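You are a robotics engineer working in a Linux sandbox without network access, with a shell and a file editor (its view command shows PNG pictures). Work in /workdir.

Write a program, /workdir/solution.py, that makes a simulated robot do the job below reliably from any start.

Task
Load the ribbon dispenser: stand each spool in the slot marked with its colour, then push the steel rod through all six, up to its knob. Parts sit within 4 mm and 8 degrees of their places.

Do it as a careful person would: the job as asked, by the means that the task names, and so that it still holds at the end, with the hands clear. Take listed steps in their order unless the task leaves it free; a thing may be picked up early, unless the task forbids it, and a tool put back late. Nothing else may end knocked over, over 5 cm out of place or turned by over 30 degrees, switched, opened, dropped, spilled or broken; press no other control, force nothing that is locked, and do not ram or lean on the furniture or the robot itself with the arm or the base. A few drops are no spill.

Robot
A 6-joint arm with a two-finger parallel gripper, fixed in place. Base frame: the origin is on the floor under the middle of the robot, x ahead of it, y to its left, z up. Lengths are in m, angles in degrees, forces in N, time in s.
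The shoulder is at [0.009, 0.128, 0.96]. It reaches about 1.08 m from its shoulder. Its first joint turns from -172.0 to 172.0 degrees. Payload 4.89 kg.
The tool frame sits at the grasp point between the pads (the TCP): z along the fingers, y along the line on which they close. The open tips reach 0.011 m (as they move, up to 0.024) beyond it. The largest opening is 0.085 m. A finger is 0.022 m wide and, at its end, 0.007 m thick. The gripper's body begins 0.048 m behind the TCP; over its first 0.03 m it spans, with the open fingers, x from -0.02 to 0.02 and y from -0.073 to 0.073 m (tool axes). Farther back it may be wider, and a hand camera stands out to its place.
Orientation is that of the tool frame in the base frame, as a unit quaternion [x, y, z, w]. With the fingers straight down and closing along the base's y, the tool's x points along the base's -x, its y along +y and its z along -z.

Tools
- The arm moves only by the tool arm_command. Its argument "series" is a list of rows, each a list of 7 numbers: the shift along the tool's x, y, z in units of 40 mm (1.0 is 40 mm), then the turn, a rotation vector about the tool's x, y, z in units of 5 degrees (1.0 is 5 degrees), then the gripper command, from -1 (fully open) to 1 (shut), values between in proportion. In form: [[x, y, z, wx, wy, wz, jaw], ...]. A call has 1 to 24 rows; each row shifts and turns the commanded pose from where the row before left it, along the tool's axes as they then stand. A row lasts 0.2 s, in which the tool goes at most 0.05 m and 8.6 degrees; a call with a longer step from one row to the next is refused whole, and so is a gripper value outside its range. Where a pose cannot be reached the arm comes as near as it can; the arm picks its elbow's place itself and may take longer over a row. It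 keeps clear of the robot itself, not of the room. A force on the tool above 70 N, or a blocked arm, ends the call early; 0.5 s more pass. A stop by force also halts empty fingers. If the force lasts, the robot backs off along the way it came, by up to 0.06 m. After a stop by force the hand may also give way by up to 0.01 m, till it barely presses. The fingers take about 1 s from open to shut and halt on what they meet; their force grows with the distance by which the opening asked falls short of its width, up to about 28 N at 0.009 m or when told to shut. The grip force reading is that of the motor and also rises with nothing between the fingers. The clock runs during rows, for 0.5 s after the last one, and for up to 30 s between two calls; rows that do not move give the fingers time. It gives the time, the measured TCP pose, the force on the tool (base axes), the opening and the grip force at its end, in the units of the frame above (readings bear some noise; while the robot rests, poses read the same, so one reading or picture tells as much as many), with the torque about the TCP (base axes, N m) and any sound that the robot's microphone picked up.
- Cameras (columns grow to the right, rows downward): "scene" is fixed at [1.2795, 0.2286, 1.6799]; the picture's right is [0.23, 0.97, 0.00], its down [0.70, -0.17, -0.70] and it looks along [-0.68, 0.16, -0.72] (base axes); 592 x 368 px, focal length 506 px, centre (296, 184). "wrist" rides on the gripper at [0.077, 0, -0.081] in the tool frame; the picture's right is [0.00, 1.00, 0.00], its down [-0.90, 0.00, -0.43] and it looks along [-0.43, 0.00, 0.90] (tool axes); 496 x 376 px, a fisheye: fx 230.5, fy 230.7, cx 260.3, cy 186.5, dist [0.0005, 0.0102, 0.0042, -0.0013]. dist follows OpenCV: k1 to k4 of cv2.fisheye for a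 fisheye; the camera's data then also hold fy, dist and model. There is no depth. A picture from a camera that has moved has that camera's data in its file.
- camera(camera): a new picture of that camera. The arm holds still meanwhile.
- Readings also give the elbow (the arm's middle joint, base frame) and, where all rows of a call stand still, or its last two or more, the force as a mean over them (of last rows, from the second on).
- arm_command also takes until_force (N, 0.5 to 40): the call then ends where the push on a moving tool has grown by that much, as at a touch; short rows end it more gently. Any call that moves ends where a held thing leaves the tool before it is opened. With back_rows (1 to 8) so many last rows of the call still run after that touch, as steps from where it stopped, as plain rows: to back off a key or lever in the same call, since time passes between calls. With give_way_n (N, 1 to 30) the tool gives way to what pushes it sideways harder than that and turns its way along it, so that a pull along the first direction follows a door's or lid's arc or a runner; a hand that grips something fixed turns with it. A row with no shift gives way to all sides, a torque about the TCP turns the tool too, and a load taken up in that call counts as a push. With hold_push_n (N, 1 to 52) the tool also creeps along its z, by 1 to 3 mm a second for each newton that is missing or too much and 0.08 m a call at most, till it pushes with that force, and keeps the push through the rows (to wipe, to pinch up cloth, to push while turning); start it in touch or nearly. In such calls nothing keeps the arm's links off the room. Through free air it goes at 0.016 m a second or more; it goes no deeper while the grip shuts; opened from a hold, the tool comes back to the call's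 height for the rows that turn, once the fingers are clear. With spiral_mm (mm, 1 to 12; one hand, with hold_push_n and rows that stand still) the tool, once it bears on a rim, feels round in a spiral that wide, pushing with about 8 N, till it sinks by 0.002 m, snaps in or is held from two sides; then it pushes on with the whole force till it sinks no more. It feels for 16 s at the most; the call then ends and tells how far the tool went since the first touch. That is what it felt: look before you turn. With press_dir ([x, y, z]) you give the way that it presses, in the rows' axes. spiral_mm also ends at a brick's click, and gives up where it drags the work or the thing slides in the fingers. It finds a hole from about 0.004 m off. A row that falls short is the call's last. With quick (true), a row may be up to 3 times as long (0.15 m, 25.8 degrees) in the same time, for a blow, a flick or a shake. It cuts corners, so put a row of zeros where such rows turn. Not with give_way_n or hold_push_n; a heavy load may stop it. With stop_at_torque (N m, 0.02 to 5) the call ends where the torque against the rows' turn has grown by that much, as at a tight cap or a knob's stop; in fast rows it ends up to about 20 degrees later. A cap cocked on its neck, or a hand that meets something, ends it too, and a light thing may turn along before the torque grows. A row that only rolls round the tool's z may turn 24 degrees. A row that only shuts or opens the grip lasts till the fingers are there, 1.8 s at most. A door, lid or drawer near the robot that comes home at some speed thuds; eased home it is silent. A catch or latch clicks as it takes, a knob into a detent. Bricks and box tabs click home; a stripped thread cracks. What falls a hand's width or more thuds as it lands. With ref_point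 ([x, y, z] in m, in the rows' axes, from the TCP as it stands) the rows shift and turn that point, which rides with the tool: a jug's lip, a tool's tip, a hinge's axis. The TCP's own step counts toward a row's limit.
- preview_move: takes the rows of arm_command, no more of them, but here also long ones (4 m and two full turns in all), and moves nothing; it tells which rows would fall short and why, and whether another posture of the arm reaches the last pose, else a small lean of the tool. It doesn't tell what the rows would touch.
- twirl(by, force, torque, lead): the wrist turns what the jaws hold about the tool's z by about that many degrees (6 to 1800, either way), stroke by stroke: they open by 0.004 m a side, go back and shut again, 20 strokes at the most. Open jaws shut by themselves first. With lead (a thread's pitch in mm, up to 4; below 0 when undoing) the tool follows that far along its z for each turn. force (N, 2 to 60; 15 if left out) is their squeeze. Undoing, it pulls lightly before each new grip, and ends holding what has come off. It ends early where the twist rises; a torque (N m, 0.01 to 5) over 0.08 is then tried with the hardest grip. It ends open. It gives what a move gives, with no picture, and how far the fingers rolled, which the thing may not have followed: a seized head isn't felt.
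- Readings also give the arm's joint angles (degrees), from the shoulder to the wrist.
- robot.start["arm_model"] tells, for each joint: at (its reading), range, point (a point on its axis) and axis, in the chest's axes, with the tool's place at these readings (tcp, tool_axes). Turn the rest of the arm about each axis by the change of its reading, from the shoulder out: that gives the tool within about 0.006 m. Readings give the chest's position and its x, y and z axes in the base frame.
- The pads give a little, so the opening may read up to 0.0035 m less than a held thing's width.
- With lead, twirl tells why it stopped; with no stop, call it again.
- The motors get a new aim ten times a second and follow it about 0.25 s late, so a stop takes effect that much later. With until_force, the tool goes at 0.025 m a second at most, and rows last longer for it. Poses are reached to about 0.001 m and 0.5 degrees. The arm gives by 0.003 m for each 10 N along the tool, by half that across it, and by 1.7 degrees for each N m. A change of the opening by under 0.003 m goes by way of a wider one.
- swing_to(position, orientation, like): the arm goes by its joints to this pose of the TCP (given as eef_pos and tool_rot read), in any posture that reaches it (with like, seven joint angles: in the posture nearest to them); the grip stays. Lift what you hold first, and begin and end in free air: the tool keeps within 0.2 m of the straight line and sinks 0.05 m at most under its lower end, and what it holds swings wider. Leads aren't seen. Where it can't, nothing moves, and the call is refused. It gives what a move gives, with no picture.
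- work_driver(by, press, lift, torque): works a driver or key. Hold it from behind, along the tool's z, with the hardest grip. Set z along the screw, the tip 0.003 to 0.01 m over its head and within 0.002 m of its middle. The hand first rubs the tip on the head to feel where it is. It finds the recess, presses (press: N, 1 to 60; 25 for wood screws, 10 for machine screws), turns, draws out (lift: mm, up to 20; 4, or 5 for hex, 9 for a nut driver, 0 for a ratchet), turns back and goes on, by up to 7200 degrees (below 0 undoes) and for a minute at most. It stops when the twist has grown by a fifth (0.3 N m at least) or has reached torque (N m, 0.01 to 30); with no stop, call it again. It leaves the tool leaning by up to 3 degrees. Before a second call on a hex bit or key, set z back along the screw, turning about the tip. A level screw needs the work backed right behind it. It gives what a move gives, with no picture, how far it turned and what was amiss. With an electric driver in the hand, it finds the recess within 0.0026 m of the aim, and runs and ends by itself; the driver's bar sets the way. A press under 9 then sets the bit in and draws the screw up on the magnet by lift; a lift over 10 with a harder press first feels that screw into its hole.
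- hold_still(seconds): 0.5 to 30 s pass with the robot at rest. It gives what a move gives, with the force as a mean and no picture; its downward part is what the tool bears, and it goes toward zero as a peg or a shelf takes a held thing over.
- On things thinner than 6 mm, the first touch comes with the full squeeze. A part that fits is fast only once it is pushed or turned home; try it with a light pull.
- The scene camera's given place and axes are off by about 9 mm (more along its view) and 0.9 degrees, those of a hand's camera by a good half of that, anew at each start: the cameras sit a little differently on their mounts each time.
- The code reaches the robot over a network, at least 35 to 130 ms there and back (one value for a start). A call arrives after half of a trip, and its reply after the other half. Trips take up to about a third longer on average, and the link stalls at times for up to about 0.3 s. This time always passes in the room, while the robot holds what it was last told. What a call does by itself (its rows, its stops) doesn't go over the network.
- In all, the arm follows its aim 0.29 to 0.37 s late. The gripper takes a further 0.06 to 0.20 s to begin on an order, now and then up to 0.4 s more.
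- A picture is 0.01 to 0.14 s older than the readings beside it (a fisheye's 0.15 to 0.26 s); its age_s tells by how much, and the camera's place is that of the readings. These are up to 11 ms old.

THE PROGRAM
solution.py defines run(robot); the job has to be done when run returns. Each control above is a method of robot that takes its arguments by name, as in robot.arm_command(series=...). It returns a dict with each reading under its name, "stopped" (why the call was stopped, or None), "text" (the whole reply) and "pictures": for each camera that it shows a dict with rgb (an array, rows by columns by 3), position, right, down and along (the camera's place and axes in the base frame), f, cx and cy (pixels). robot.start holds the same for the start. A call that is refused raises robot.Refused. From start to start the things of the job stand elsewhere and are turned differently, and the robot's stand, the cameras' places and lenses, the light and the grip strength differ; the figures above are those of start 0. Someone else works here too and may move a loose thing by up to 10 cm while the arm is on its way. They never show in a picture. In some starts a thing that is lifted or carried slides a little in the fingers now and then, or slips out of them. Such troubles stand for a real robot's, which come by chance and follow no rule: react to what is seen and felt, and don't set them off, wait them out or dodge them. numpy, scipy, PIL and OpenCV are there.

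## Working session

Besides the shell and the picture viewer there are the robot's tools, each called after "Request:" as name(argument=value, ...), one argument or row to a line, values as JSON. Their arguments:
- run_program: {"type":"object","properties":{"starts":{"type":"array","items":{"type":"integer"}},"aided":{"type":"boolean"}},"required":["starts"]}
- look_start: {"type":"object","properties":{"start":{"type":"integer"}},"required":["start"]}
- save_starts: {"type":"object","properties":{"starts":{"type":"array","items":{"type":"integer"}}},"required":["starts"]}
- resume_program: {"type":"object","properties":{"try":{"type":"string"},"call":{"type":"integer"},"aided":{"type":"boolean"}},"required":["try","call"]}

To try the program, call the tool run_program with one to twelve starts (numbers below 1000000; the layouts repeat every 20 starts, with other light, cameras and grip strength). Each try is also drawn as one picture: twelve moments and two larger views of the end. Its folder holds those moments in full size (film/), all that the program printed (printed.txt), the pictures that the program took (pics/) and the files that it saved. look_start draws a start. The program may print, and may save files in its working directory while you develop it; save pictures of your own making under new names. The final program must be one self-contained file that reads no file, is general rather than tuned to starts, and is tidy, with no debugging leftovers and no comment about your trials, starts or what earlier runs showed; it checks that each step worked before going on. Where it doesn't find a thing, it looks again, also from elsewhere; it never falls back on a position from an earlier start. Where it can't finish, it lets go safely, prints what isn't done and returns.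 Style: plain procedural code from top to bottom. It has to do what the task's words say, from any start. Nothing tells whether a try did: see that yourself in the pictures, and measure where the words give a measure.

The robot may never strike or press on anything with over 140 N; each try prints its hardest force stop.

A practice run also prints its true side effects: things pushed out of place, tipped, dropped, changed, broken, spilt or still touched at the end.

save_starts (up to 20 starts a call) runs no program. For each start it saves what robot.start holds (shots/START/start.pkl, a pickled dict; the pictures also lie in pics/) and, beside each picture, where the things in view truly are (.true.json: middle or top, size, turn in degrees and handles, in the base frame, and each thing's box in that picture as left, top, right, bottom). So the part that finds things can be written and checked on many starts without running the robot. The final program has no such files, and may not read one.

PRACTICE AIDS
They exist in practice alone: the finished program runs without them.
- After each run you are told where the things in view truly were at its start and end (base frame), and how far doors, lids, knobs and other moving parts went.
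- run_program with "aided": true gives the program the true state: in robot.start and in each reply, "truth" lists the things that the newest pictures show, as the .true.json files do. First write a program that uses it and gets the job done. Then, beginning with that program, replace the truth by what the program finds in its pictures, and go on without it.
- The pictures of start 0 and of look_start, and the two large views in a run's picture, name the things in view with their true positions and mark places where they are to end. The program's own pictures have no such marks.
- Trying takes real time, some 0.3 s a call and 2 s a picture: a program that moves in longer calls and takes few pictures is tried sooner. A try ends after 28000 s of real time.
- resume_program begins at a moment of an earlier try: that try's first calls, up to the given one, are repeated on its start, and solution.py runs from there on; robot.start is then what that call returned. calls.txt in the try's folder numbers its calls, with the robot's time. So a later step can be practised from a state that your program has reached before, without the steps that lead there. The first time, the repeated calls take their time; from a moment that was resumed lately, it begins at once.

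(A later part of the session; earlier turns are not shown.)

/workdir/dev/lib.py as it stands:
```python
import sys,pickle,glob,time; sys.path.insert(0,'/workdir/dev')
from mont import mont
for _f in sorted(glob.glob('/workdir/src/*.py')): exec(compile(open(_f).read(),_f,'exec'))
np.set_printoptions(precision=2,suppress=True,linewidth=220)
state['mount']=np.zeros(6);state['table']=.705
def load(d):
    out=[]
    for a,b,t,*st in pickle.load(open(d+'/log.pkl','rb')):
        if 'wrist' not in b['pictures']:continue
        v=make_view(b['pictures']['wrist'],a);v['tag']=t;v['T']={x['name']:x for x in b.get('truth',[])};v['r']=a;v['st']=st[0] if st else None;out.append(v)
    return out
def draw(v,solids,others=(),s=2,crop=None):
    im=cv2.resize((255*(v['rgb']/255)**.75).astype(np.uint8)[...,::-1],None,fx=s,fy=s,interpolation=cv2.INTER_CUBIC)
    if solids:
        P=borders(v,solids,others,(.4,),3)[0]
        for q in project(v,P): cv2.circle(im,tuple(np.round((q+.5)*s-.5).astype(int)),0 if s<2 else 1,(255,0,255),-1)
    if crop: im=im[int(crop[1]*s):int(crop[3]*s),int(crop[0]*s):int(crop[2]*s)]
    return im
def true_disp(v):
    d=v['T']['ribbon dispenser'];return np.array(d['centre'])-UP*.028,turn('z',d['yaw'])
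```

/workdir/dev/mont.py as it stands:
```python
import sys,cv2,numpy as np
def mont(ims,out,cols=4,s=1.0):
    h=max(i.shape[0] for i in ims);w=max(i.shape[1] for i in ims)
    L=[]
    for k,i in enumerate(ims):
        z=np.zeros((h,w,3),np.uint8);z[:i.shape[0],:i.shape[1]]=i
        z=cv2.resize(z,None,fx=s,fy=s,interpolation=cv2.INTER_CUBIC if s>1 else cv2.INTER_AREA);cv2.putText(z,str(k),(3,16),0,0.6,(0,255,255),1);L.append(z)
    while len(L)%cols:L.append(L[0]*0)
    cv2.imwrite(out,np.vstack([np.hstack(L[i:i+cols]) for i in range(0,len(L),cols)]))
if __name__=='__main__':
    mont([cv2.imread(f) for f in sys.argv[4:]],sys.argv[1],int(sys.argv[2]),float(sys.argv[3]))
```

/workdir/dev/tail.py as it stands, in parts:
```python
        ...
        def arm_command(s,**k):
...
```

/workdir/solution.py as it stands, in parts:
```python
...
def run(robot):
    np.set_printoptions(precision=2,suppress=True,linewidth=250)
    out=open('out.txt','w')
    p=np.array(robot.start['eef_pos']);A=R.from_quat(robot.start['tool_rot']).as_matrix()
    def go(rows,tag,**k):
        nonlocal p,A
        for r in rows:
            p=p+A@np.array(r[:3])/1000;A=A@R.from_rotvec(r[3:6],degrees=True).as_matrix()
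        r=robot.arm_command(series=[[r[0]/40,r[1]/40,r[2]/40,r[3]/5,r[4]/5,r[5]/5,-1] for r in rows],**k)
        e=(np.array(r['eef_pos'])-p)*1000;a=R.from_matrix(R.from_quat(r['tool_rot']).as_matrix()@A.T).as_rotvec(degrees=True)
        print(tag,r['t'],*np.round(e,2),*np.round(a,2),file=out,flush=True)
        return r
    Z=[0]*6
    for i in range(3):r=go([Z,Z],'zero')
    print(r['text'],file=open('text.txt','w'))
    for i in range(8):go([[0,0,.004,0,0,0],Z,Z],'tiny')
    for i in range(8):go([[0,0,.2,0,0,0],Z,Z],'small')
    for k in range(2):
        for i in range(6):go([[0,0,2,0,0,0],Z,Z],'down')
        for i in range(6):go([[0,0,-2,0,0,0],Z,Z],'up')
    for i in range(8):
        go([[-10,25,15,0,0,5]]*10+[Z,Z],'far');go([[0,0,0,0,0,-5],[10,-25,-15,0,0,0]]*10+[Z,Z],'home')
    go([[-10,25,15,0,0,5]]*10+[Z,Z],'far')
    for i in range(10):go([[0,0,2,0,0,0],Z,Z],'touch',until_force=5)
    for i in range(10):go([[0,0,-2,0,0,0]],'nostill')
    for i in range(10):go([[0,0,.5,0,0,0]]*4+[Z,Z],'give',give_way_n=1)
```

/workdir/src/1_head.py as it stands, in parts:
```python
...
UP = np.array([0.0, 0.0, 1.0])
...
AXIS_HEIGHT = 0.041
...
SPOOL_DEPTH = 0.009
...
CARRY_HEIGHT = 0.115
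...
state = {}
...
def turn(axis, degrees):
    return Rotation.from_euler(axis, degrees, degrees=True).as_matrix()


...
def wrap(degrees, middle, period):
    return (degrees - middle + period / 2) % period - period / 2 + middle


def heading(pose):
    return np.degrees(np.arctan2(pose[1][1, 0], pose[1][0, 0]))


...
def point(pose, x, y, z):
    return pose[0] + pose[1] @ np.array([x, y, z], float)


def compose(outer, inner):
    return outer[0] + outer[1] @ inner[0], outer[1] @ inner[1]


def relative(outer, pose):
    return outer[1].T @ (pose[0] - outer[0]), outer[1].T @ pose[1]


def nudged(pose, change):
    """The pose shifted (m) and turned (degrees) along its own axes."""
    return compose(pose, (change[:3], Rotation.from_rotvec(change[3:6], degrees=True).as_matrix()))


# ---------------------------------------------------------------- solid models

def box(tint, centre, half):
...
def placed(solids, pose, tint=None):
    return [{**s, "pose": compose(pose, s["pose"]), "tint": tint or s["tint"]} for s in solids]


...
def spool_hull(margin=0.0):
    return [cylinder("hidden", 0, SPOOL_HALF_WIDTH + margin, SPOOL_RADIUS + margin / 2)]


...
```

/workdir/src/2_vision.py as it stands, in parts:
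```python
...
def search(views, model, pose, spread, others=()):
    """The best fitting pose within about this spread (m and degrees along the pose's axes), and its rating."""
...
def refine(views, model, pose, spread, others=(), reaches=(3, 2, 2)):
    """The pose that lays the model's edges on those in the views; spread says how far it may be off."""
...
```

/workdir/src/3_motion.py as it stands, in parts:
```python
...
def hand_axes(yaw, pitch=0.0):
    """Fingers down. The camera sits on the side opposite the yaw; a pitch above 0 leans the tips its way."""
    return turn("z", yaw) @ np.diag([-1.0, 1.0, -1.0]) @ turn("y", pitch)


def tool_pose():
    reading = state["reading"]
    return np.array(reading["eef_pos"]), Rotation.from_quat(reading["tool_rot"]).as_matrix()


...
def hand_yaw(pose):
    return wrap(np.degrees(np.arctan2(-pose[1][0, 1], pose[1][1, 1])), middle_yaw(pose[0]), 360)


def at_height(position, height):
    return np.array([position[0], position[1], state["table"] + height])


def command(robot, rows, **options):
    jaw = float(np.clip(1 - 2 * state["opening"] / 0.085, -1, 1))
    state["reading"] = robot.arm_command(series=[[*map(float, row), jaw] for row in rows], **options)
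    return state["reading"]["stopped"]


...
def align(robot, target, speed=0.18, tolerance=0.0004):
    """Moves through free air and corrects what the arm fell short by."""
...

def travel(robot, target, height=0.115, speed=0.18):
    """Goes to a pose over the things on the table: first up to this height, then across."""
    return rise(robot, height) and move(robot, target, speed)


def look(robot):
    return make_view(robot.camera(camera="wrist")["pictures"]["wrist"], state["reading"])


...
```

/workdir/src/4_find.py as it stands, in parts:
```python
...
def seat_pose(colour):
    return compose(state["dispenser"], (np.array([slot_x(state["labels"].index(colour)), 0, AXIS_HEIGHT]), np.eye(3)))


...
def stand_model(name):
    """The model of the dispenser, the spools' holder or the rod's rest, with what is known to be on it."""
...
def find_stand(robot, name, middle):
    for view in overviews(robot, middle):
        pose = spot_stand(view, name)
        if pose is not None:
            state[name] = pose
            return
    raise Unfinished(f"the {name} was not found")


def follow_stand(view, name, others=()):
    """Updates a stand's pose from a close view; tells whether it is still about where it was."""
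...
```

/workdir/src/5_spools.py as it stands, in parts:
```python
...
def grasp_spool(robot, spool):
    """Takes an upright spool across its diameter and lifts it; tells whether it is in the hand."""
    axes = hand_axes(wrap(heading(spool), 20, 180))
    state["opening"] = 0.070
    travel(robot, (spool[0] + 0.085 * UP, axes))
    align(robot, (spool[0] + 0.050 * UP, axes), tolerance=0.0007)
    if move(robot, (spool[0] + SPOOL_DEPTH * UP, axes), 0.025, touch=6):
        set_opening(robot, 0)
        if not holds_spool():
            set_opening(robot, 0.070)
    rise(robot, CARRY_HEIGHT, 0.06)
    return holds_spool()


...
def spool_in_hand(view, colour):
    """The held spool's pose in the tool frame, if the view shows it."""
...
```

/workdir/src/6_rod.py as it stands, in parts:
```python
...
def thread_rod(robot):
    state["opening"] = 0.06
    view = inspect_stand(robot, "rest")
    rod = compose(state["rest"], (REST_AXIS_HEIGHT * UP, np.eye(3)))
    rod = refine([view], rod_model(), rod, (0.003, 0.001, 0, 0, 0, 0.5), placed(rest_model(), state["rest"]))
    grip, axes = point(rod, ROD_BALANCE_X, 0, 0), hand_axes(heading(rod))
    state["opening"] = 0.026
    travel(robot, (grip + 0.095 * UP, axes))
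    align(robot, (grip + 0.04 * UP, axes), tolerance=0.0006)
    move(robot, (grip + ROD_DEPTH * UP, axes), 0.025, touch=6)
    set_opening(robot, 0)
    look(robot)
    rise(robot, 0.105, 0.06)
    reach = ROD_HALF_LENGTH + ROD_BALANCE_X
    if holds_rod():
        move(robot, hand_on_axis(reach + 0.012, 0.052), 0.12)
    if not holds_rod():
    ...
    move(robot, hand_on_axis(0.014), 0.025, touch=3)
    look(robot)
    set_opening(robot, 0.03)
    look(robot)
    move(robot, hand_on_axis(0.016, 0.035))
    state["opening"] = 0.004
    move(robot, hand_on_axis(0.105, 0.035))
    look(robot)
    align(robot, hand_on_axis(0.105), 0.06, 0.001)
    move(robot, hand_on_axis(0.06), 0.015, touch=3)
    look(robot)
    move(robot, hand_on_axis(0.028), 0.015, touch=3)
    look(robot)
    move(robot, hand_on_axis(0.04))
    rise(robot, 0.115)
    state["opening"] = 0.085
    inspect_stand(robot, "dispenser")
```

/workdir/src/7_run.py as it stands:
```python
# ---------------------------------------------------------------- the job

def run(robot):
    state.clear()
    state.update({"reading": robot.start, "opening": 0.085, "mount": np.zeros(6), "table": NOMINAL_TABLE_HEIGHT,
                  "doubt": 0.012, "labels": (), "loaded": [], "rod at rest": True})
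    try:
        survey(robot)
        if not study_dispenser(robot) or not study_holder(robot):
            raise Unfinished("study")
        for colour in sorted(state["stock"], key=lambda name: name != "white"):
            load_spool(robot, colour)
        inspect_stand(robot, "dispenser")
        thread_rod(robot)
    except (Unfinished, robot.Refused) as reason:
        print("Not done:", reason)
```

```bash
cd /workdir; cat runs/007_start7/text.txt; cat runs/007_start7/out.txt | paste - - 
```

```text
t: 3.4
eef_pos: [0.4318, 0.2795, 1.0488]
tool_rot: [0.0, 1.0, 0.0, 0.0]
ft_force: [0.0, -0.7, 0.2]
mean force: [-0.11, -0.24, 0.07]
torque: [-0.02, 0.03, 0.04]
finger_gap: 0.0851
grip_force: 0.1
joint angles: [20.2, -4.8, 0.0, 108.5, 103.7, 90.0, 20.2]
elbow: [0.0245, -0.0092, 1.3847]
joints allow a turn about the tool's z of: [150.0, -190.0]
chest position: [0.0, -0.0, 0.9599]
chest axes: [[1.0, 0.0, 0.0], [0.0, 1.0, 0.0], [0.0, 0.0, 1.0]]
zero 1.1 0.0 0.0 0.1 0.0 0.0 0.0	zero 2.3 0.1 0.0 0.1 0.0 0.0 0.0
zero 3.4 0.0 0.0 0.1 0.0 0.0 0.0	tiny 4.8 0.0 0.0 0.1 0.0 0.0 0.0
tiny 6.1 0.0 0.0 0.11 0.0 0.0 0.0	tiny 7.6 0.0 0.0 0.11 0.0 0.0 0.0
tiny 9.0 0.0 0.0 0.12 0.0 0.0 0.0	tiny 10.3 0.0 0.0 0.12 0.0 0.0 0.0
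tiny 11.7 0.0 0.0 0.12 0.0 0.0 0.0	tiny 13.0 0.0 0.0 0.13 0.0 0.0 0.0
tiny 14.4 0.0 0.0 0.13 0.0 0.0 0.0	small 15.7 0.0 0.0 0.33 0.0 0.0 0.0
small 17.1 0.0 0.0 0.53 0.0 0.0 0.0	small 18.4 0.0 0.0 0.73 0.0 0.0 0.0
small 19.8 0.0 -0.2 0.13 0.0 0.0 0.0	small 21.1 0.0 -0.1 0.33 0.0 0.0 0.0
small 22.5 0.0 0.1 -0.57 0.0 0.0 0.0	small 23.8 0.1 0.1 -0.37 0.0 0.0 0.0
small 25.2 0.0 0.1 -0.17 0.0 0.0 0.0	down 26.5 -0.1 -0.1 -0.27 0.0 0.0 0.0
down 27.9 0.1 0.0 -0.17 0.0 0.0 0.0	down 29.2 0.1 0.0 -0.17 0.0 0.0 0.0
down 30.6 -0.6 -0.2 0.23 0.0 0.0 0.0	down 31.9 -0.4 0.2 0.03 0.0 0.0 0.0
down 33.3 -0.3 0.1 0.23 0.0 0.0 0.0	up 34.6 -0.5 0.0 -0.17 0.0 0.0 0.0
up 36.0 -0.6 0.1 -0.17 0.0 0.0 0.0	up 37.4 -0.5 -0.1 0.13 0.0 0.0 0.0
up 38.7 0.2 0.1 -0.27 0.0 0.0 0.0	up 40.1 0.0 0.1 -0.27 0.0 0.0 0.0
up 41.4 0.2 0.2 0.03 0.0 0.0 0.0	down 42.8 0.0 0.1 -0.37 0.0 0.0 0.0
down 44.1 0.0 0.2 -0.17 0.0 0.0 0.0	down 45.5 0.0 0.0 0.13 0.0 0.0 0.0
down 46.8 0.1 0.3 -0.57 0.0 0.0 0.0	down 48.2 -0.2 0.3 0.33 0.0 0.0 0.0
down 49.5 -0.1 0.1 0.53 0.0 0.0 0.0	up 50.9 0.0 0.1 0.53 0.0 0.0 0.0
up 52.2 -0.1 0.3 -0.37 0.0 0.0 0.0	up 53.6 0.0 0.1 -0.57 0.0 0.0 0.0
up 54.9 0.1 0.2 -0.57 0.0 0.0 0.0	up 56.3 0.0 0.1 -0.27 0.0 0.0 0.0
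up 57.6 0.1 0.1 -0.27 0.0 0.0 0.0	far 60.8 -1.51 -0.3 1.83 0.26 0.01 0.1
home 66.0 -0.4 0.1 0.33 -0.23 -0.0 0.11	far 69.1 -1.71 -3.0 -0.67 -0.2 -0.16 -0.05
home 74.2 0.8 -0.1 -0.57 -0.23 -0.0 -0.11	far 77.4 -0.81 -1.3 -0.27 -0.16 0.2 0.1
home 82.6 0.7 0.1 -1.67 0.11 -0.11 -0.11	far 85.7 0.69 0.3 -0.07 0.0 0.0 -0.05
home 90.9 0.1 -0.9 0.43 0.0 -0.11 -0.11	far 94.0 0.09 1.1 -1.17 0.1 -0.05 -0.05
home 99.2 -1.1 0.4 0.53 0.34 -0.11 -0.11	far 102.3 1.89 0.5 0.53 -0.15 -0.06 -0.16
home 107.5 1.0 -0.4 1.03 -0.11 -0.0 -0.0	far 110.6 -1.81 0.6 -1.07 -0.1 -0.21 -0.05
home 115.8 -0.3 -0.1 0.43 -0.0 0.23 -0.11	far 118.9 1.09 -0.3 2.73 0.1 -0.05 0.1
home 124.1 -0.7 0.2 1.03 0.11 -0.23 -0.23	far 127.2 0.19 0.4 -1.97 -0.1 0.05 -0.05
touch 128.6 0.09 0.4 -1.07 -0.1 0.05 -0.05	touch 129.9 0.59 0.7 -0.77 -0.1 0.05 -0.05
touch 131.3 0.59 0.7 -0.87 -0.1 0.05 -0.05	touch 132.6 0.89 -0.1 -0.87 -0.1 0.05 -0.05
touch 134.0 0.89 -0.2 -0.77 -0.1 0.05 -0.05	touch 135.3 0.39 -0.2 -0.67 -0.1 0.05 -0.05
touch 136.7 0.19 -0.5 -0.67 -0.1 0.05 -0.05	touch 138.1 0.19 -0.5 -0.17 -0.1 0.05 -0.05
touch 139.4 0.99 0.2 -0.07 -0.1 0.05 -0.05	touch 140.8 0.29 -0.5 0.03 -0.1 0.05 -0.05
nostill 141.7 -0.01 0.3 0.43 -0.1 0.05 -0.05	nostill 142.7 0.39 0.1 0.63 -0.1 0.05 -0.05
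nostill 143.6 0.19 0.3 0.13 -0.1 0.05 -0.05	nostill 144.6 0.29 0.2 0.03 -0.1 0.05 -0.05
nostill 145.5 0.19 0.2 0.23 -0.1 0.05 -0.05	nostill 146.5 0.29 0.2 0.33 -0.1 0.05 -0.05
nostill 147.4 -0.81 -0.2 0.73 -0.1 0.05 -0.05	nostill 148.4 -0.71 -0.0 -0.47 -0.1 0.05 -0.05
nostill 149.3 -0.81 0.2 -0.37 -0.1 0.05 -0.05	nostill 150.3 0.29 0.3 -0.17 -0.1 0.05 -0.05
give 152.2 0.39 0.4 -0.07 -0.1 0.05 -0.05	give 154.2 0.39 0.6 -0.27 -0.1 0.05 -0.05
give 156.2 0.19 0.4 0.33 -0.1 0.05 -0.05	give 158.1 0.39 0.4 0.53 -0.1 0.05 -0.05
give 160.1 0.29 0.3 0.53 -0.1 0.05 -0.05	give 162.0 0.19 0.3 0.03 -0.1 0.05 -0.05
give 163.9 0.19 0.2 0.23 -0.1 0.05 -0.05	give 165.9 0.29 0.6 -0.07 -0.1 0.05 -0.05
give 167.9 0.39 0.5 0.53 -0.1 0.05 -0.05	give 169.8 0.09 0.4 0.13 -0.1 0.05 -0.05
```

```bash
cd /workdir; cat > /tmp/d.py <<'EOF'
exec(open('/workdir/dev/lib.py').read())
ims=[]
V=load('runs/006_start7')
for i in (12,21):
    v=V[i];state.update(v['st'])
    model=stand_model('dispenser');oth=placed(spool_hull(.002),compose(v['tool'],(UP*.009,np.eye(3))))
    p0=state['dispenser']
    p,r=search([v],model,p0,(0.014, 0.014, 0, 0, 0, 6),oth);print(p[0]*1000,heading(p),r)
    for q in (p,p0,nudged(p0,np.array([.002,0,0,0,0,0])),nudged(p0,np.array([-.002,0,0,0,0,0]))):
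        q=refine([v],model,q,(0.003, 0.003, 0, 0, 0, 2),oth);print('  ',q[0]*1000,heading(q))
    ims.append(draw(v,placed(model,p0),oth,s=2))
mont(ims,'/tmp/m.png',2,1)
EOF
OMP_NUM_THREADS=1 python /tmp/d.py
```

```text
[293.18 597.3  705.4 ] -1.1038074236624158 0.7240068840258049
   [293.61 597.31 705.4 ] -0.9467299584263303
   [293.64 597.36 705.4 ] -0.9079974540870548
   [293.67 597.38 705.4 ] -0.8726182795275931
   [290.12 597.34 705.4 ] -0.9883481234970839
[292.21 597.54 705.4 ] -1.1748323731749755 0.7624768107926765
   [292.4  598.03 705.4 ] -0.8818952394354272
   [292.41 598.03 705.4 ] -0.8887046078512383
   [292.4  598.02 705.4 ] -0.8928669033465976
   [292.41 598.01 705.4 ] -0.8813530604714765
```

View /tmp/m.png

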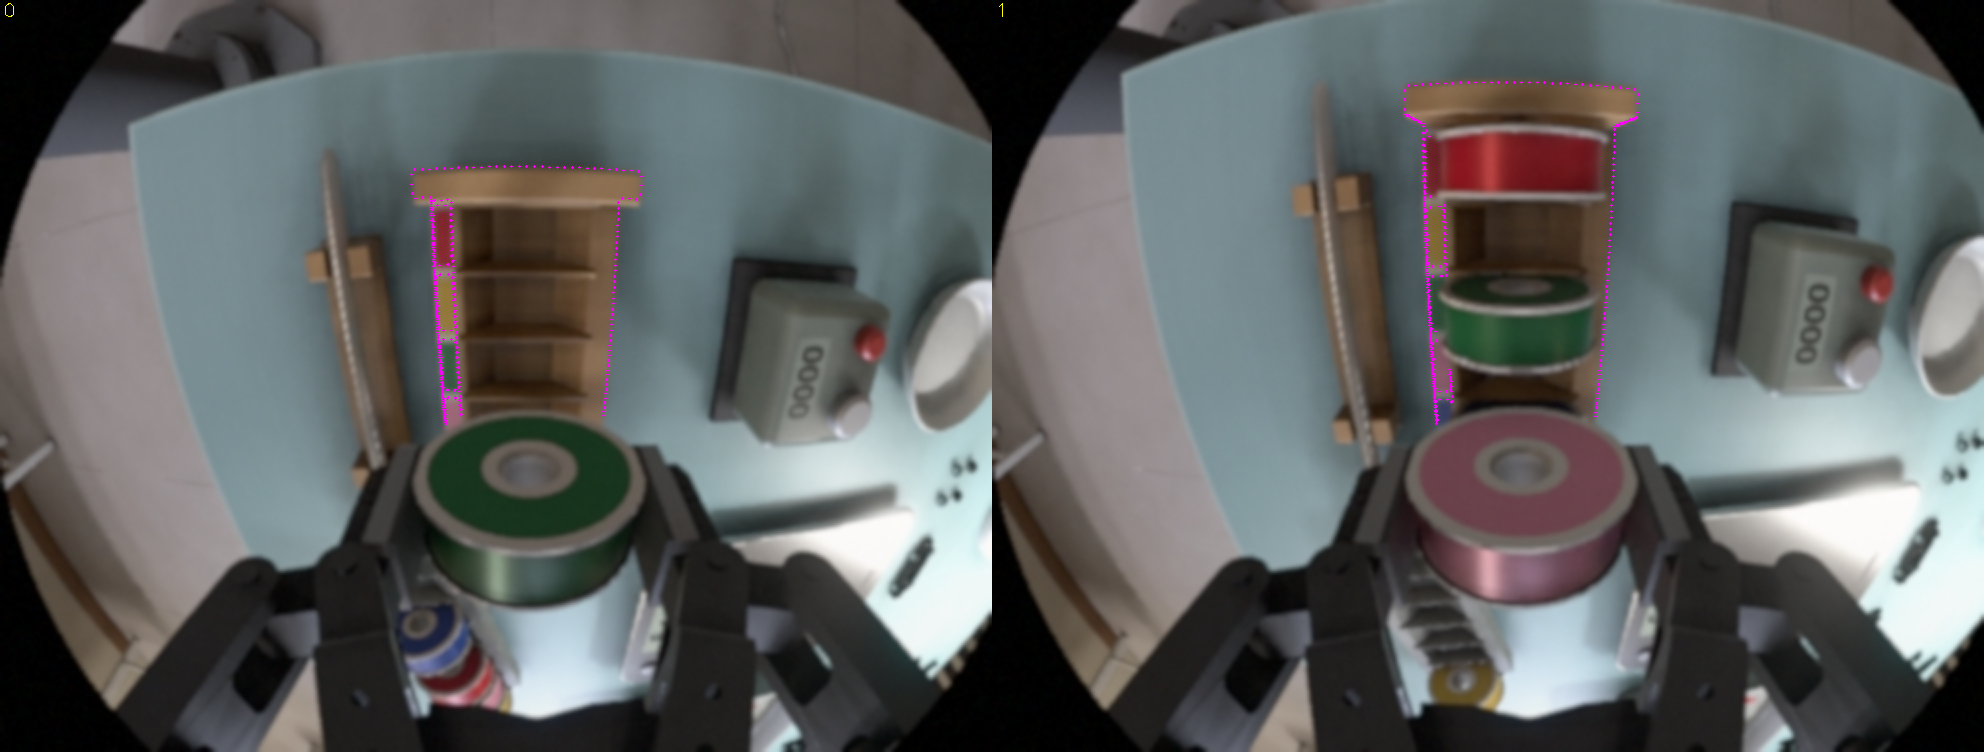

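```bash
cd /workdir; python - <<'EOF'
s=open('src/1_head.py').read()
s=s.replace('''# ---------------------------------------------------------------- solid models
''','''def difference(pose, other):
    """The change that nudges the pose onto the other."""
    shift, axes = relative(pose, other)
    return np.r_[shift, Rotation.from_matrix(axes).as_rotvec(degrees=True)]


# ---------------------------------------------------------------- solid models
''')
open('src/1_head.py','w').write(s)
s=open('src/3_motion.py').read()
a=s.index('def command');b=s.index('def travel')
s=s[:a]+'''def command(robot, steps, **options):
    """Runs steps (m and degrees) and keeps track of the commanded pose, about which the readings scatter."""
    jaw = float(np.clip(1 - 2 * state["opening"] / 0.085, -1, 1))
    rows = [[*map(float, step[:3] / 0.04), *map(float, step[3:] / 5), jaw] for step in steps]
    state["reading"] = robot.arm_command(series=rows, **options)
    stopped = state["reading"]["stopped"]
    for step in steps:
        state["aim"] = nudged(state["aim"], step)
    miss = difference(state["aim"], tool_pose())
    if stopped or np.linalg.norm(miss[:3]) > 0.004 or np.linalg.norm(miss[3:]) > 2:
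        state.update(aim=tool_pose(), moves=1)
    elif np.any(steps):
        state["moves"] = min(state["moves"] + 1, 12)
        state["aim"] = nudged(state["aim"], miss / state["moves"])
    return stopped


def set_opening(robot, opening):
    state["opening"] = opening
    command(robot, np.zeros((1, 6)))
    return state["reading"]["finger_gap"]


def move(robot, target, speed=0.18, **options):
    """Moves in a straight line and tells whether the move ran to its end."""
    start = state["aim"]
    shift, swing = target[0] - start[0], hand_yaw(target) - hand_yaw(start)
    lean = Rotation.from_matrix((turn("z", swing) @ start[1]).T @ target[1]).as_rotvec(degrees=True)
    count = max(1, np.linalg.norm(shift) / (0.2 * speed), np.hypot(swing, np.linalg.norm(lean)) / 7.5)
    shares = np.ones(int(np.ceil(count))) if options else np.r_[0.4, np.ones(int(count)), 0.5, 0.2, 0.07]
    steps, last = [], start
    for part in np.cumsum(shares) / shares.sum():
        pose = (start[0] + part * shift,
                turn("z", part * swing) @ start[1] @ Rotation.from_rotvec(part * lean, degrees=True).as_matrix())
        steps.append(difference(last, pose))
        last = pose
    steps += [np.zeros(6)] * 2
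    return not any(command(robot, steps[first:first + 24], **options) for first in range(0, len(steps), 24))


def rise(robot, height, speed=0.12):
    position, axes = state["aim"]
    return position[2] > state["table"] + height - 0.003 or move(robot, (at_height(position, height), axes), speed)


'''+s[b:]
open('src/3_motion.py','w').write(s)
import re
for f in('src/5_spools.py','src/6_rod.py'):
    s=open(f).read()
    s=s.replace('touch=','until_force=').replace('align(','move(').replace(', tolerance=0.0007','').replace(', tolerance=0.0006','').replace('0.06, 0.001)','0.06)')
    open(f,'w').write(s)
s=open('src/7_run.py').read()
s=s.replace('    try:\n','    state.update(aim=tool_pose(), moves=12)\n    try:\n',1)
open('src/7_run.py','w').write(s)
s=open('src/4_find.py').read()
s=s.replace('''    state[name] = pose
    return True
''','''    change = difference(state[name], pose)
    slight = np.linalg.norm(change[:3]) < 0.002 and abs(change[5]) < 1
    state[name] = nudged(state[name], 0.35 * change) if slight else pose
    return True
''')
open('src/4_find.py','w').write(s)
EOF
cat > /tmp/x.py <<'EOF'
_E={'white':(.002,0,dict(until_force=10)),'green':(-.002,0,dict(until_force=8,give_way_n=1)),'blue':(.0025,0,dict(until_force=8,give_way_n=1)),
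'red':(-.0015,0,dict(until_force=10)),'pink':(0,.002,dict(until_force=8,give_way_n=1)),'gold':(.002,0,dict(until_force=12,give_way_n=2))}
def seat_spool(robot, colour):
    def hand_for(lift, shift=0.0,dy=0):
        seat = seat_pose(colour)
        axes = hand_axes(wrap(heading(seat), 20, 180), 0)
        return point(seat, shift, dy, lift) - axes @ held[0], axes
    held = (SPOOL_DEPTH * UP, np.eye(3))
    travel(robot, hand_for(CARRY_HEIGHT - AXIS_HEIGHT - SPOOL_DEPTH), CARRY_HEIGHT, 0.12)
    view = look(robot)
    held = spool_in_hand(view, colour) or held
    follow_stand(view, "dispenser", placed(spool_hull(0.002), compose(view["tool"], held)))
    for dx,dy,o in (_E[colour],(0,0,dict(until_force=5))):
        move(robot, hand_for(0.032, dx,dy), 0.06)
        move(robot, hand_for(0, dx,dy), 0.012, **o)
        print(colour,dx,dy,o,difference(hand_for(0),tool_pose())*[1000,1000,1000,1,1,1],state['reading']['stopped'],state['reading']['text'].split('\n')[-1][:200],file=open('exp.txt','a'))
        view=look(robot);spool_in_hand(view,colour)
    set_opening(robot, 0.068)
    rise(robot, CARRY_HEIGHT)
    return True
EOF
dev/build.sh dev /tmp/x.py
```

```text
913 solution.py
```

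Request:
run_program(
  starts=[1,7],
  aided=true,
)

```text
start 1: the program ran to its end; ended at 325 s after 157 calls; force stops 0; side effects: none; picture: runs/008_start1/film.png
truly, at the start (base frame, m): ribbon dispenser middle [0.289, 0.565, 0.733], turned -175.0 degrees; red spool middle [0.512, 0.567, 0.736], turned -77.0 degrees; gold spool middle [0.563, 0.579, 0.736], turned -77.0 degrees; green spool middle [0.436, 0.55, 0.736], turned -77.0 degrees; pink spool middle [0.538, 0.573, 0.736], turned -77.0 degrees; blue spool middle [0.462, 0.556, 0.736], turned -77.0 degrees; white spool middle [0.487, 0.562, 0.736], turned -77.0 degrees; steel rod middle [0.292, 0.458, 0.725], turned -94.0 degrees; rod rest middle [0.291, 0.458, 0.716], turned -4.0 degrees; spool holder middle [0.5, 0.564, 0.714], turned 13.0 degrees
truly, at the end (base frame, m): ribbon dispenser middle [0.292, 0.565, 0.733], turned -175.0 degrees; red spool middle [0.358, 0.57, 0.746], turned -85.0 degrees; gold spool middle [0.334, 0.569, 0.747], turned -148.0 degrees; green spool middle [0.31, 0.567, 0.747], turned -84.0 degrees; pink spool middle [0.27, 0.564, 0.758], turned -49.0 degrees; blue spool middle [0.247, 0.561, 0.752], turned -63.0 degrees; white spool middle [0.225, 0.56, 0.748], turned -55.0 degrees; steel rod middle [0.208, 0.558, 0.746], turned 31.0 degrees; rod rest middle [0.291, 0.458, 0.716], turned -4.0 degrees; tally counter count key middle [0.294, 0.742, 0.755], slid to -0.0 (shut 0.0, open 0.005); tally counter clear key middle [0.26, 0.742, 0.755], slid to -0.0 (shut 0.0, open 0.005); tally counter middle [0.28, 0.73, 0.728], turned 180.0 degrees; spool holder middle [0.5, 0.564, 0.714], turned 13.0 degrees; kitchen scale tare button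 middle [0.54, 0.694, 0.724], slid to -0.0 (shut 0.0, open 0.002); kitchen scale middle [0.485, 0.78, 0.714], turned 0.0 degrees; small dish middle [0.28, 0.86, 0.718], turned 180.0 degrees
truly, parts that move: tally counter count key slides from 0 (shut) to 5 (open) mm: -0 at the start, -0 to -0 on the way, -0 at the end; tally counter clear key slides from 0 (shut) to 5 (open) mm: -0 at the start, -0 to -0 on the way, -0 at the end; kitchen scale tare button slides from 0 (shut) to 2 (open) mm: -0 at the start, -0 to -0 on the way, -0 at the end

start 7: the program ran to its end; ended at 317 s after 155 calls; force stops 0; side effects: none; picture: runs/008_start7/film.png
truly, at the start (base frame, m): ribbon dispenser middle [0.293, 0.598, 0.733], turned -1.0 degrees; red spool middle [0.508, 0.544, 0.736], turned -77.0 degrees; gold spool middle [0.559, 0.556, 0.736], turned -77.0 degrees; green spool middle [0.432, 0.527, 0.736], turned -77.0 degrees; pink spool middle [0.533, 0.55, 0.736], turned -77.0 degrees; blue spool middle [0.457, 0.533, 0.736], turned -77.0 degrees; white spool middle [0.483, 0.538, 0.736], turned -77.0 degrees; steel rod middle [0.288, 0.527, 0.725], turned -89.0 degrees; spool holder middle [0.495, 0.54, 0.714], turned 13.0 degrees; rod rest middle [0.287, 0.526, 0.716], turned 1.0 degrees
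truly, at the end (base frame, m): ribbon dispenser middle [0.292, 0.598, 0.733], turned -1.0 degrees; red spool middle [0.227, 0.6, 0.746], turned -91.0 degrees; gold spool middle [0.252, 0.599, 0.746], turned -90.0 degrees; green spool middle [0.277, 0.599, 0.747], turned -52.0 degrees; pink spool middle [0.308, 0.599, 0.757], turned 135.0 degrees; blue spool middle [0.337, 0.598, 0.751], turned 179.0 degrees; white spool middle [0.36, 0.597, 0.747], turned -173.0 degrees; steel rod middle [0.383, 0.597, 0.744], turned -155.0 degrees; rod rest middle [0.287, 0.527, 0.716], turned 1.0 degrees; tally counter count key middle [0.294, 0.742, 0.755], slid to -0.0 (shut 0.0, open 0.005); tally counter clear key middle [0.26, 0.742, 0.755], slid to -0.0 (shut 0.0, open 0.005); tally counter middle [0.28, 0.73, 0.728], turned 180.0 degrees; spool holder middle [0.495, 0.541, 0.714], turned 13.0 degrees; kitchen scale tare button middle [0.54, 0.694, 0.724], slid to -0.0 (shut 0.0, open 0.002); kitchen scale middle [0.485, 0.78, 0.714], turned 0.0 degrees; small dish middle [0.28, 0.86, 0.718], turned 180.0 degrees
truly, parts that move: tally counter clear key slides from 0 (shut) to 5 (open) mm: -0 at the start, -0 to -0 on the way, -0 at the end; tally counter count key slides from 0 (shut) to 5 (open) mm: -0 at the start, -0 to -0 on the way, -0 at the end; kitchen scale tare button slides from 0 (shut) to 2 (open) mm: -0 at the start, -0 to -0 on the way, -0 at the end
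```

```bash
cd /workdir; sed 's/chest axes.*//' runs/008_start{1,7}/exp.txt
```

```text
white 0.002 0 {'until_force': 10} [ 1.5 -0.7 -1.2  0.  -0.2  0.1] None 
white 0 0 {'until_force': 5} [ 0.7 -0.7 -0.5  0.1 -0.1 -0.2] stopped in row 16: the force on the tool changed by as much as was asked; the commanded pose now lies on the row's line, as far along as the tool got stopped in row 16: the force on the tool changed by as much as was asked; the commanded pose now lies on the row's line, as far along as the tool got
green -0.002 0 {'until_force': 8, 'give_way_n': 1} [ -1.8  -0.1 -15.2   0.2  -0.4  -0.2] stopped in row 9: the force on the tool changed by as much as was asked; the commanded pose now lies on the row's line, as far along as the tool got stopped in row 9: the force on the tool changed by as much as was asked; the commanded pose now lies on the row's line, as far along as the tool got
green 0 0 {'until_force': 5} [ 0.  -0.2 -0.3 -0.2  0.1  0.1] stopped in row 16: the force on the tool changed by as much as was asked; the commanded pose now lies on the row's line, as far along as the tool got stopped in row 16: the force on the tool changed by as much as was asked; the commanded pose now lies on the row's line, as far along as the tool got
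blue 0.0025 0 {'until_force': 8, 'give_way_n': 1} [ 1.4 -0.4 -0.2  0.   0.  -0.2] None 
blue 0 0 {'until_force': 5} [-0.6 -1.3 -0.5 -0.   0.1 -0.2] stopped in row 16: the force on the tool changed by as much as was asked; the commanded pose now lies on the row's line, as far along as the tool got stopped in row 16: the force on the tool changed by as much as was asked; the commanded pose now lies on the row's line, as far along as the tool got
red -0.0015 0 {'until_force': 10} [-0.7  0.1 -0.4 -0.1  0.3  0. ] None 
red 0 0 {'until_force': 5} [-1.   0.1  0.6 -0.   0.2  0.1] None 
pink 0 0.002 {'until_force': 8, 'give_way_n': 1} [ 0.4 -1.4 -1.1 -0.1 -0.1 -0.1] None 
pink 0 0 {'until_force': 5} [ 0.4 -0.2 -0.5  0.  -0.2 -0.1] stopped in row 16: the force on the tool changed by as much as was asked; the commanded pose now lies on the row's line, as far along as the tool got stopped in row 16: the force on the tool changed by as much as was asked; the commanded pose now lies on the row's line, as far along as the tool got
gold 0.002 0 {'until_force': 12, 'give_way_n': 2} [ 0.6  0.2 -0.4 -0.1 -0.2 -0.1] None 
gold 0 0 {'until_force': 5} [-1.1  0.4 -0.2 -0.1 -0.1 -0.1] None 
white 0.002 0 {'until_force': 10} [-1.1  0.1 -0.1  0.1  0.1 -0.1] None 
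white 0 0 {'until_force': 5} [-0.8 -0.1 -0.1  0.1 -0.  -0.1] None 
green -0.002 0 {'until_force': 8, 'give_way_n': 1} [ 0.4 -0.2 -0.  -0.2 -0.2 -0. ] None 
green 0 0 {'until_force': 5} [-1.4 -0.  -0.  -0.1  0.   0.1] None 
blue 0.0025 0 {'until_force': 8, 'give_way_n': 1} [ -3.9   0.4 -14.6   0.    0.   -0.1] stopped in row 11: the force on the tool changed by as much as was asked; the commanded pose now lies on the row's line, as far along as the tool got stopped in row 11: the force on the tool changed by as much as was asked; the commanded pose now lies on the row's line, as far along as the tool got
blue 0 0 {'until_force': 5} [-0.3  0.1  0.1  0.   0.  -0.1] None 
red -0.0015 0 {'until_force': 10} [ 0.4 -0.2 -0.1  0.   0.1  0.2] None 
red 0 0 {'until_force': 5} [ 0.2  0.9 -0.   0.   0.1  0.2] None 
pink 0 0.002 {'until_force': 8, 'give_way_n': 1} [ 0.4  2.6 -1.7 -0.  -0.1 -0. ] None 
pink 0 0 {'until_force': 5} [ 0.6  0.4 -0.7  0.1 -0.  -0. ] None 
gold 0.002 0 {'until_force': 12, 'give_way_n': 2} [-0.7 -0.2 -0.1  0.2  0.1 -0. ] None 
gold 0 0 {'until_force': 5} [ 0.4  0.3  0.1  0.1 -0.  -0. ] None 
```

```bash
cd /workdir; for s in 1 7; do sed -n '/load_spool(gold)/,$p' runs/008_start$s/out.txt | grep -v 'soundness\|look_at' | cut -c1-150; done; cat > /tmp/d.py <<'EOF'
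exec(open('/workdir/dev/lib.py').read())
ims=[]
for s in (1,7):
    V=load(f'runs/008_start{s}')
    ims+=[draw(V[i],None,s=1) for i in (-8,-7,-6,-5,-4,-3,-2,-1)]
mont(ims,'/tmp/m.png',4,1)
EOF
OMP_NUM_THREADS=1 python /tmp/d.py
```

```text
  load_spool(gold) [] -> None 1.9s 
  follow_stand(dispenser) [inspect_stand] -> True 0.3s <[289.3 564.9 705.1] -175.1 0.0>
  follow_stand(rest) [inspect_stand<thread_rod] -> True 0.2s <[291.8 457.6 705.1] -4.4 0.0>
t274.8 move<travel<thread_rod n8 [322.6 455.6 819.9] err[ 1.3 -0.4 -0.2] F[0.04, -0.16, 0.09] gap26.3 
t276.9 move<thread_rod n7 [321.9 456.7 765.1] err[0.6 0.7 0. ] F[-0.14, -0.06, -0.05] gap26.3 
t279.2 move<thread_rod n8 [321.8 456.4 736.7] err[ 0.5  0.4 -1.4] F[0.0, 0.21, -0.05] gap26.3 
t280.8 set_opening<thread_rod n1 [321.8 456.4 736.6] err F[-0.13, 0.0, 0.25] gap7.4 
PIC 40 look<thread_rod
t284.0 move<rise<thread_rod n12 [322.  456.6 810. ] err[ 0.6  0.5 -0.1] F[-0.14, 0.09, -0.34] gap7.4 
t289.5 move<thread_rod n24 [ 88.3 536.6 810.9] err[29.7 -8.6 -0.2] F[-0.3, -0.3, -1.3] gap7.4 
t291.6 move<thread_rod n7 [ 59.9 545.5 810.3] err[ 1.3  0.3 -0.8] F[0.06, -0.07, -0.89] gap7.4 
PIC 41 look<thread_rod
     TRUE steel rod [0.089, 0.548, 0.797] 94.0 90 tool [29.2  0.  13.4]
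t294.4 move<thread_rod n10 [ 62.9 546.  758. ] err[ 0.3  0.5 -1.1] F[-0.28, -0.1, -0.72] gap7.4 
PIC 42 look<thread_rod
     TRUE steel rod [0.092, 0.548, 0.745] 94.0 90 tool [29.1  0.5 13.1]
t300.2 move<thread_rod n24 [176.  555.  758.6] err[-10.2  -1.1  -0.5] F[0.0, 1.9, -1.0] gap7.4 STOP stopped in row 24: the force on the tool changed b
PIC 43 look<thread_rod
     TRUE steel rod [0.206, 0.558, 0.746] 94.0 90 tool [30.1 -0.4 12.7]
t301.7 set_opening<thread_rod n1 [175.7 554.8 758.4] err F[-0.11, 0.18, -0.18] gap30.2 
PIC 44 look<thread_rod
     TRUE green spool [0.303, 0.567, 0.747] -105.0 93 tool [127.8  -1.4  11.7]
     TRUE pink spool [0.277, 0.564, 0.746] -72.0 89 tool [101.7  -0.6  12.6]
     TRUE steel rod [0.205, 0.558, 0.745] 77.0 93 tool [29.4 -0.7 13.5]
t303.9 move<thread_rod n7 [184.  556.2 793.6] err[-0.2  0.3 -0.5] F[-0.24, 0.14, 0.04] gap30.2 
t306.2 move<thread_rod n8 [ 95.  549.6 794. ] err[-0.5  1.3 -0.1] F[-0.21, -0.21, 0.2] gap4.9 
PIC 45 look<thread_rod
t309.3 move<thread_rod n8 [ 95.6 548.7 759.4] err[0.1 0.4 0.3] F[0.04, 0.06, 0.56] gap4.2 
t310.8 move<thread_rod n17 [102.6 549.3 759.5] err[-37.7  -2.8   0.4] F[0.3, 0.9, 1.1] gap4.2 STOP stopped in row 5: the force on the tool changed by 
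PIC 46 look<thread_rod
     TRUE green spool [0.299, 0.566, 0.762] -107.0 100 tool [197.1  -0.2  -1.3]
     TRUE pink spool [0.27, 0.564, 0.757] -20.0 77 tool [168.   -0.6   3.5]
     TRUE blue spool [0.245, 0.561, 0.752] -43.0 78 tool [142.8   0.3   8.3]
     TRUE white spool [0.222, 0.559, 0.747] -40.0 81 tool [119.7   0.3  13.2]
     TRUE steel rod [0.204, 0.558, 0.746] 33.0 102 tool [101.7  -0.2  14.1]
t312.1 move<thread_rod n24 [106.5 549.2 759.9] err[-65.7  -5.7   0.8] F[0.5, 0.3, 1.5] gap4.2 STOP stopped in row 4: the force on the tool changed by 
PIC 47 look<thread_rod
     TRUE green spool [0.299, 0.567, 0.762] -97.0 99 tool [193.3  -1.6  -1. ]
t314.4 move<thread_rod n7 [156.4 553.9 761. ] err[-3.9  0.   1.9] F[-7.96, 0.19, 7.11] gap4.5 
t315.6 move<rise<thread_rod n8 [158.6 553.3 776.2] err[  2.2  -0.6 -43.9] F[0.3, 0.5, 0.3] gap3.9 STOP stopped in row 4: the held thing left the tool;
t317.7 move<rise<travel n7 [158.1 553.2 819.2] err[-0.5 -0.1 -0.9] F[0.11, -0.22, 0.11] gap85.4 
     TRUE ribbon dispenser [0.292, 0.565, 0.733] -175.0 0 tool [-16.1   1.1 108.4]
     TRUE red spool [0.358, 0.57, 0.746] -85.0 90 tool [-76.6   0.6  78.7]
     TRUE gold spool [0.334, 0.569, 0.747] -148.0 96 tool [-53.2   1.6  84. ]
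     TRUE green spool [0.31, 0.567, 0.747] -84.0 104 tool [-29.9   1.6  90.2]
     TRUE pink spool [0.27, 0.564, 0.758] -49.0 72 tool [11.7  1.9 90. ]
     TRUE blue spool [0.247, 0.561, 0.752] -63.0 76 tool [ 32.5   0.8 101.8]
     TRUE white spool [0.225, 0.56, 0.748] -55.0 81 tool [ 52.7   1.6 111.4]
     TRUE steel rod [0.208, 0.558, 0.746] 31.0 103 tool [ 68.7   1.  117.8]
  follow_stand(dispenser) [inspect_stand<thread_rod] -> True 0.4s <[292.4 565.1 705.1] -175.0 0.0>
  load_spool(gold) [] -> None 1.9s 
  follow_stand(dispenser) [inspect_stand] -> True 0.4s <[293.  598.2 705.5] -0.6 0.0>
  follow_stand(rest) [inspect_stand<thread_rod] -> True 0.2s <[286.1 526.1 705.5] 1.6 0.0>
t275.5 move<travel<thread_rod n8 [314.9 527.6 820.2] err[-0.6 -0.7 -0.3] F[0.28, -0.05, -0.01] gap25.7 
t277.6 move<thread_rod n7 [315.2 528.1 765. ] err[-0.3 -0.2 -0.5] F[0.38, 0.1, 0.05] gap25.7 
t280.0 move<thread_rod n8 [314.  528.  738.6] err[-1.5 -0.3  0.1] F[0.03, -0.14, 0.06] gap25.7 
t281.6 set_opening<thread_rod n1 [314.1 528.  738.6] err F[-0.03, 0.1, 0.12] gap7.7 
PIC 40 look<thread_rod
t284.6 move<rise<thread_rod n11 [313.9 529.  809.9] err[-1.5  0.7 -0.6] F[-0.06, 0.01, -0.75] gap7.7 
t288.4 move<thread_rod n15 [524.3 596.  811.4] err[-0.1  0.2 -0.1] F[-0.2, 0.18, -0.5] gap7.7 
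PIC 41 look<thread_rod
     TRUE steel rod [0.498, 0.596, 0.798] -91.0 90 tool [26.3 -0.2 13.4]
t291.2 move<thread_rod n10 [519.1 595.8 759. ] err[-1.3 -0.1 -0.5] F[0.18, 0.0, -0.62] gap7.7 
PIC 42 look<thread_rod
     TRUE steel rod [0.493, 0.596, 0.745] -92.0 90 tool [26.1 -0.2 14. ]
t296.8 move<thread_rod n24 [409.4 596.6 759.1] err[12.9 -0.5 -0.4] F[-1.4, -0.5, -0.1] gap7.7 STOP stopped in row 24: the force on the tool changed by
PIC 43 look<thread_rod
     TRUE steel rod [0.383, 0.597, 0.745] -92.0 90 tool [26.4 -0.  14.2]
t298.4 set_opening<thread_rod n1 [409.9 596.6 759.2] err F[-0.07, -0.21, 0.05] gap29.6 
PIC 44 look<thread_rod
     TRUE green spool [0.279, 0.599, 0.747] -54.0 85 tool [130.9   0.5  12.5]
     TRUE pink spool [0.31, 0.598, 0.756] -174.0 101 tool [99.9 -0.   3.4]
     TRUE blue spool [0.337, 0.598, 0.751] -175.0 101 tool [72.9  0.3  8.3]
     TRUE white spool [0.361, 0.597, 0.747] -154.0 98 tool [48.9 -0.3 12.3]
     TRUE steel rod [0.385, 0.596, 0.744] -148.0 101 tool [24.9 -1.  15.2]
t300.7 move<thread_rod n7 [400.1 597.6 793.8] err[ 1.6  0.5 -0.7] F[-0.02, 0.19, -0.2] gap29.6 
t303.1 move<thread_rod n8 [487.4 596.5 795.8] err[-0.1  0.3  1.3] F[0.24, 0.34, 0.03] gap3.7 
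PIC 45 look<thread_rod
t305.5 move<thread_rod n8 [488.3 596.9 760. ] err[0.8 0.7 0.5] F[-0.28, 0.02, 0.28] gap3.7 
t307.4 move<thread_rod n18 [476.  595.9 760.2] err[33.5 -0.8  0.7] F[-0.7, 0.5, 1.0] gap3.7 STOP stopped in row 7: the force on the tool changed by as
PIC 46 look<thread_rod
     TRUE green spool [0.279, 0.599, 0.746] -60.0 86 tool [197.    0.7  14.6]
     TRUE pink spool [0.311, 0.599, 0.758] -179.0 103 tool [165.    1.1   2.5]
     TRUE blue spool [0.337, 0.598, 0.752] -179.0 103 tool [139.    0.4   8.5]
     TRUE white spool [0.361, 0.597, 0.748] -159.0 99 tool [115.   -0.3  12.4]
     TRUE steel rod [0.385, 0.596, 0.744] -154.0 103 tool [91.  -1.1 16.4]
t309.1 move<thread_rod n24 [468.2 596.8 760.4] err[57.7 -0.2  0.9] F[-1.0, -0.2, 1.8] gap3.1 STOP stopped in row 5: the force on the tool changed by a
PIC 47 look<thread_rod
     TRUE gold spool [0.253, 0.599, 0.746] -91.0 90 tool [215.2  -0.9  14.8]
t311.3 move<thread_rod n7 [425.3 596.9 761.9] err[2.8 0.  2.4] F[6.02, -1.71, 6.28] gap4.5 
t312.5 move<rise<thread_rod n8 [421.5 597.1 773.3] err[ -2.4   0.2 -47.2] F[-1.0, -0.1, -0.5] gap3.2 STOP stopped in row 4: the held thing left the to
t314.7 move<rise<travel n7 [421.  596.9 819.2] err[-0.5 -0.2 -1.3] F[0.03, 0.18, 0.05] gap85.3 
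     TRUE green spool [0.277, 0.599, 0.747] -52.0 85 tool [  6.1   2.3 100.3]
     TRUE pink spool [0.308, 0.599, 0.757] 135.0 101 tool [-21.3   2.5  82.7]
     TRUE white spool [0.36, 0.597, 0.747] -173.0 98 tool [-74.2   0.8  79.1]
     TRUE steel rod [0.383, 0.597, 0.744] -155.0 101 tool [-97.2   0.9  76.1]
  follow_stand(dispenser) [inspect_stand<thread_rod] -> True 0.4s <[292.6 598.2 705.5] -0.5 0.0>
```

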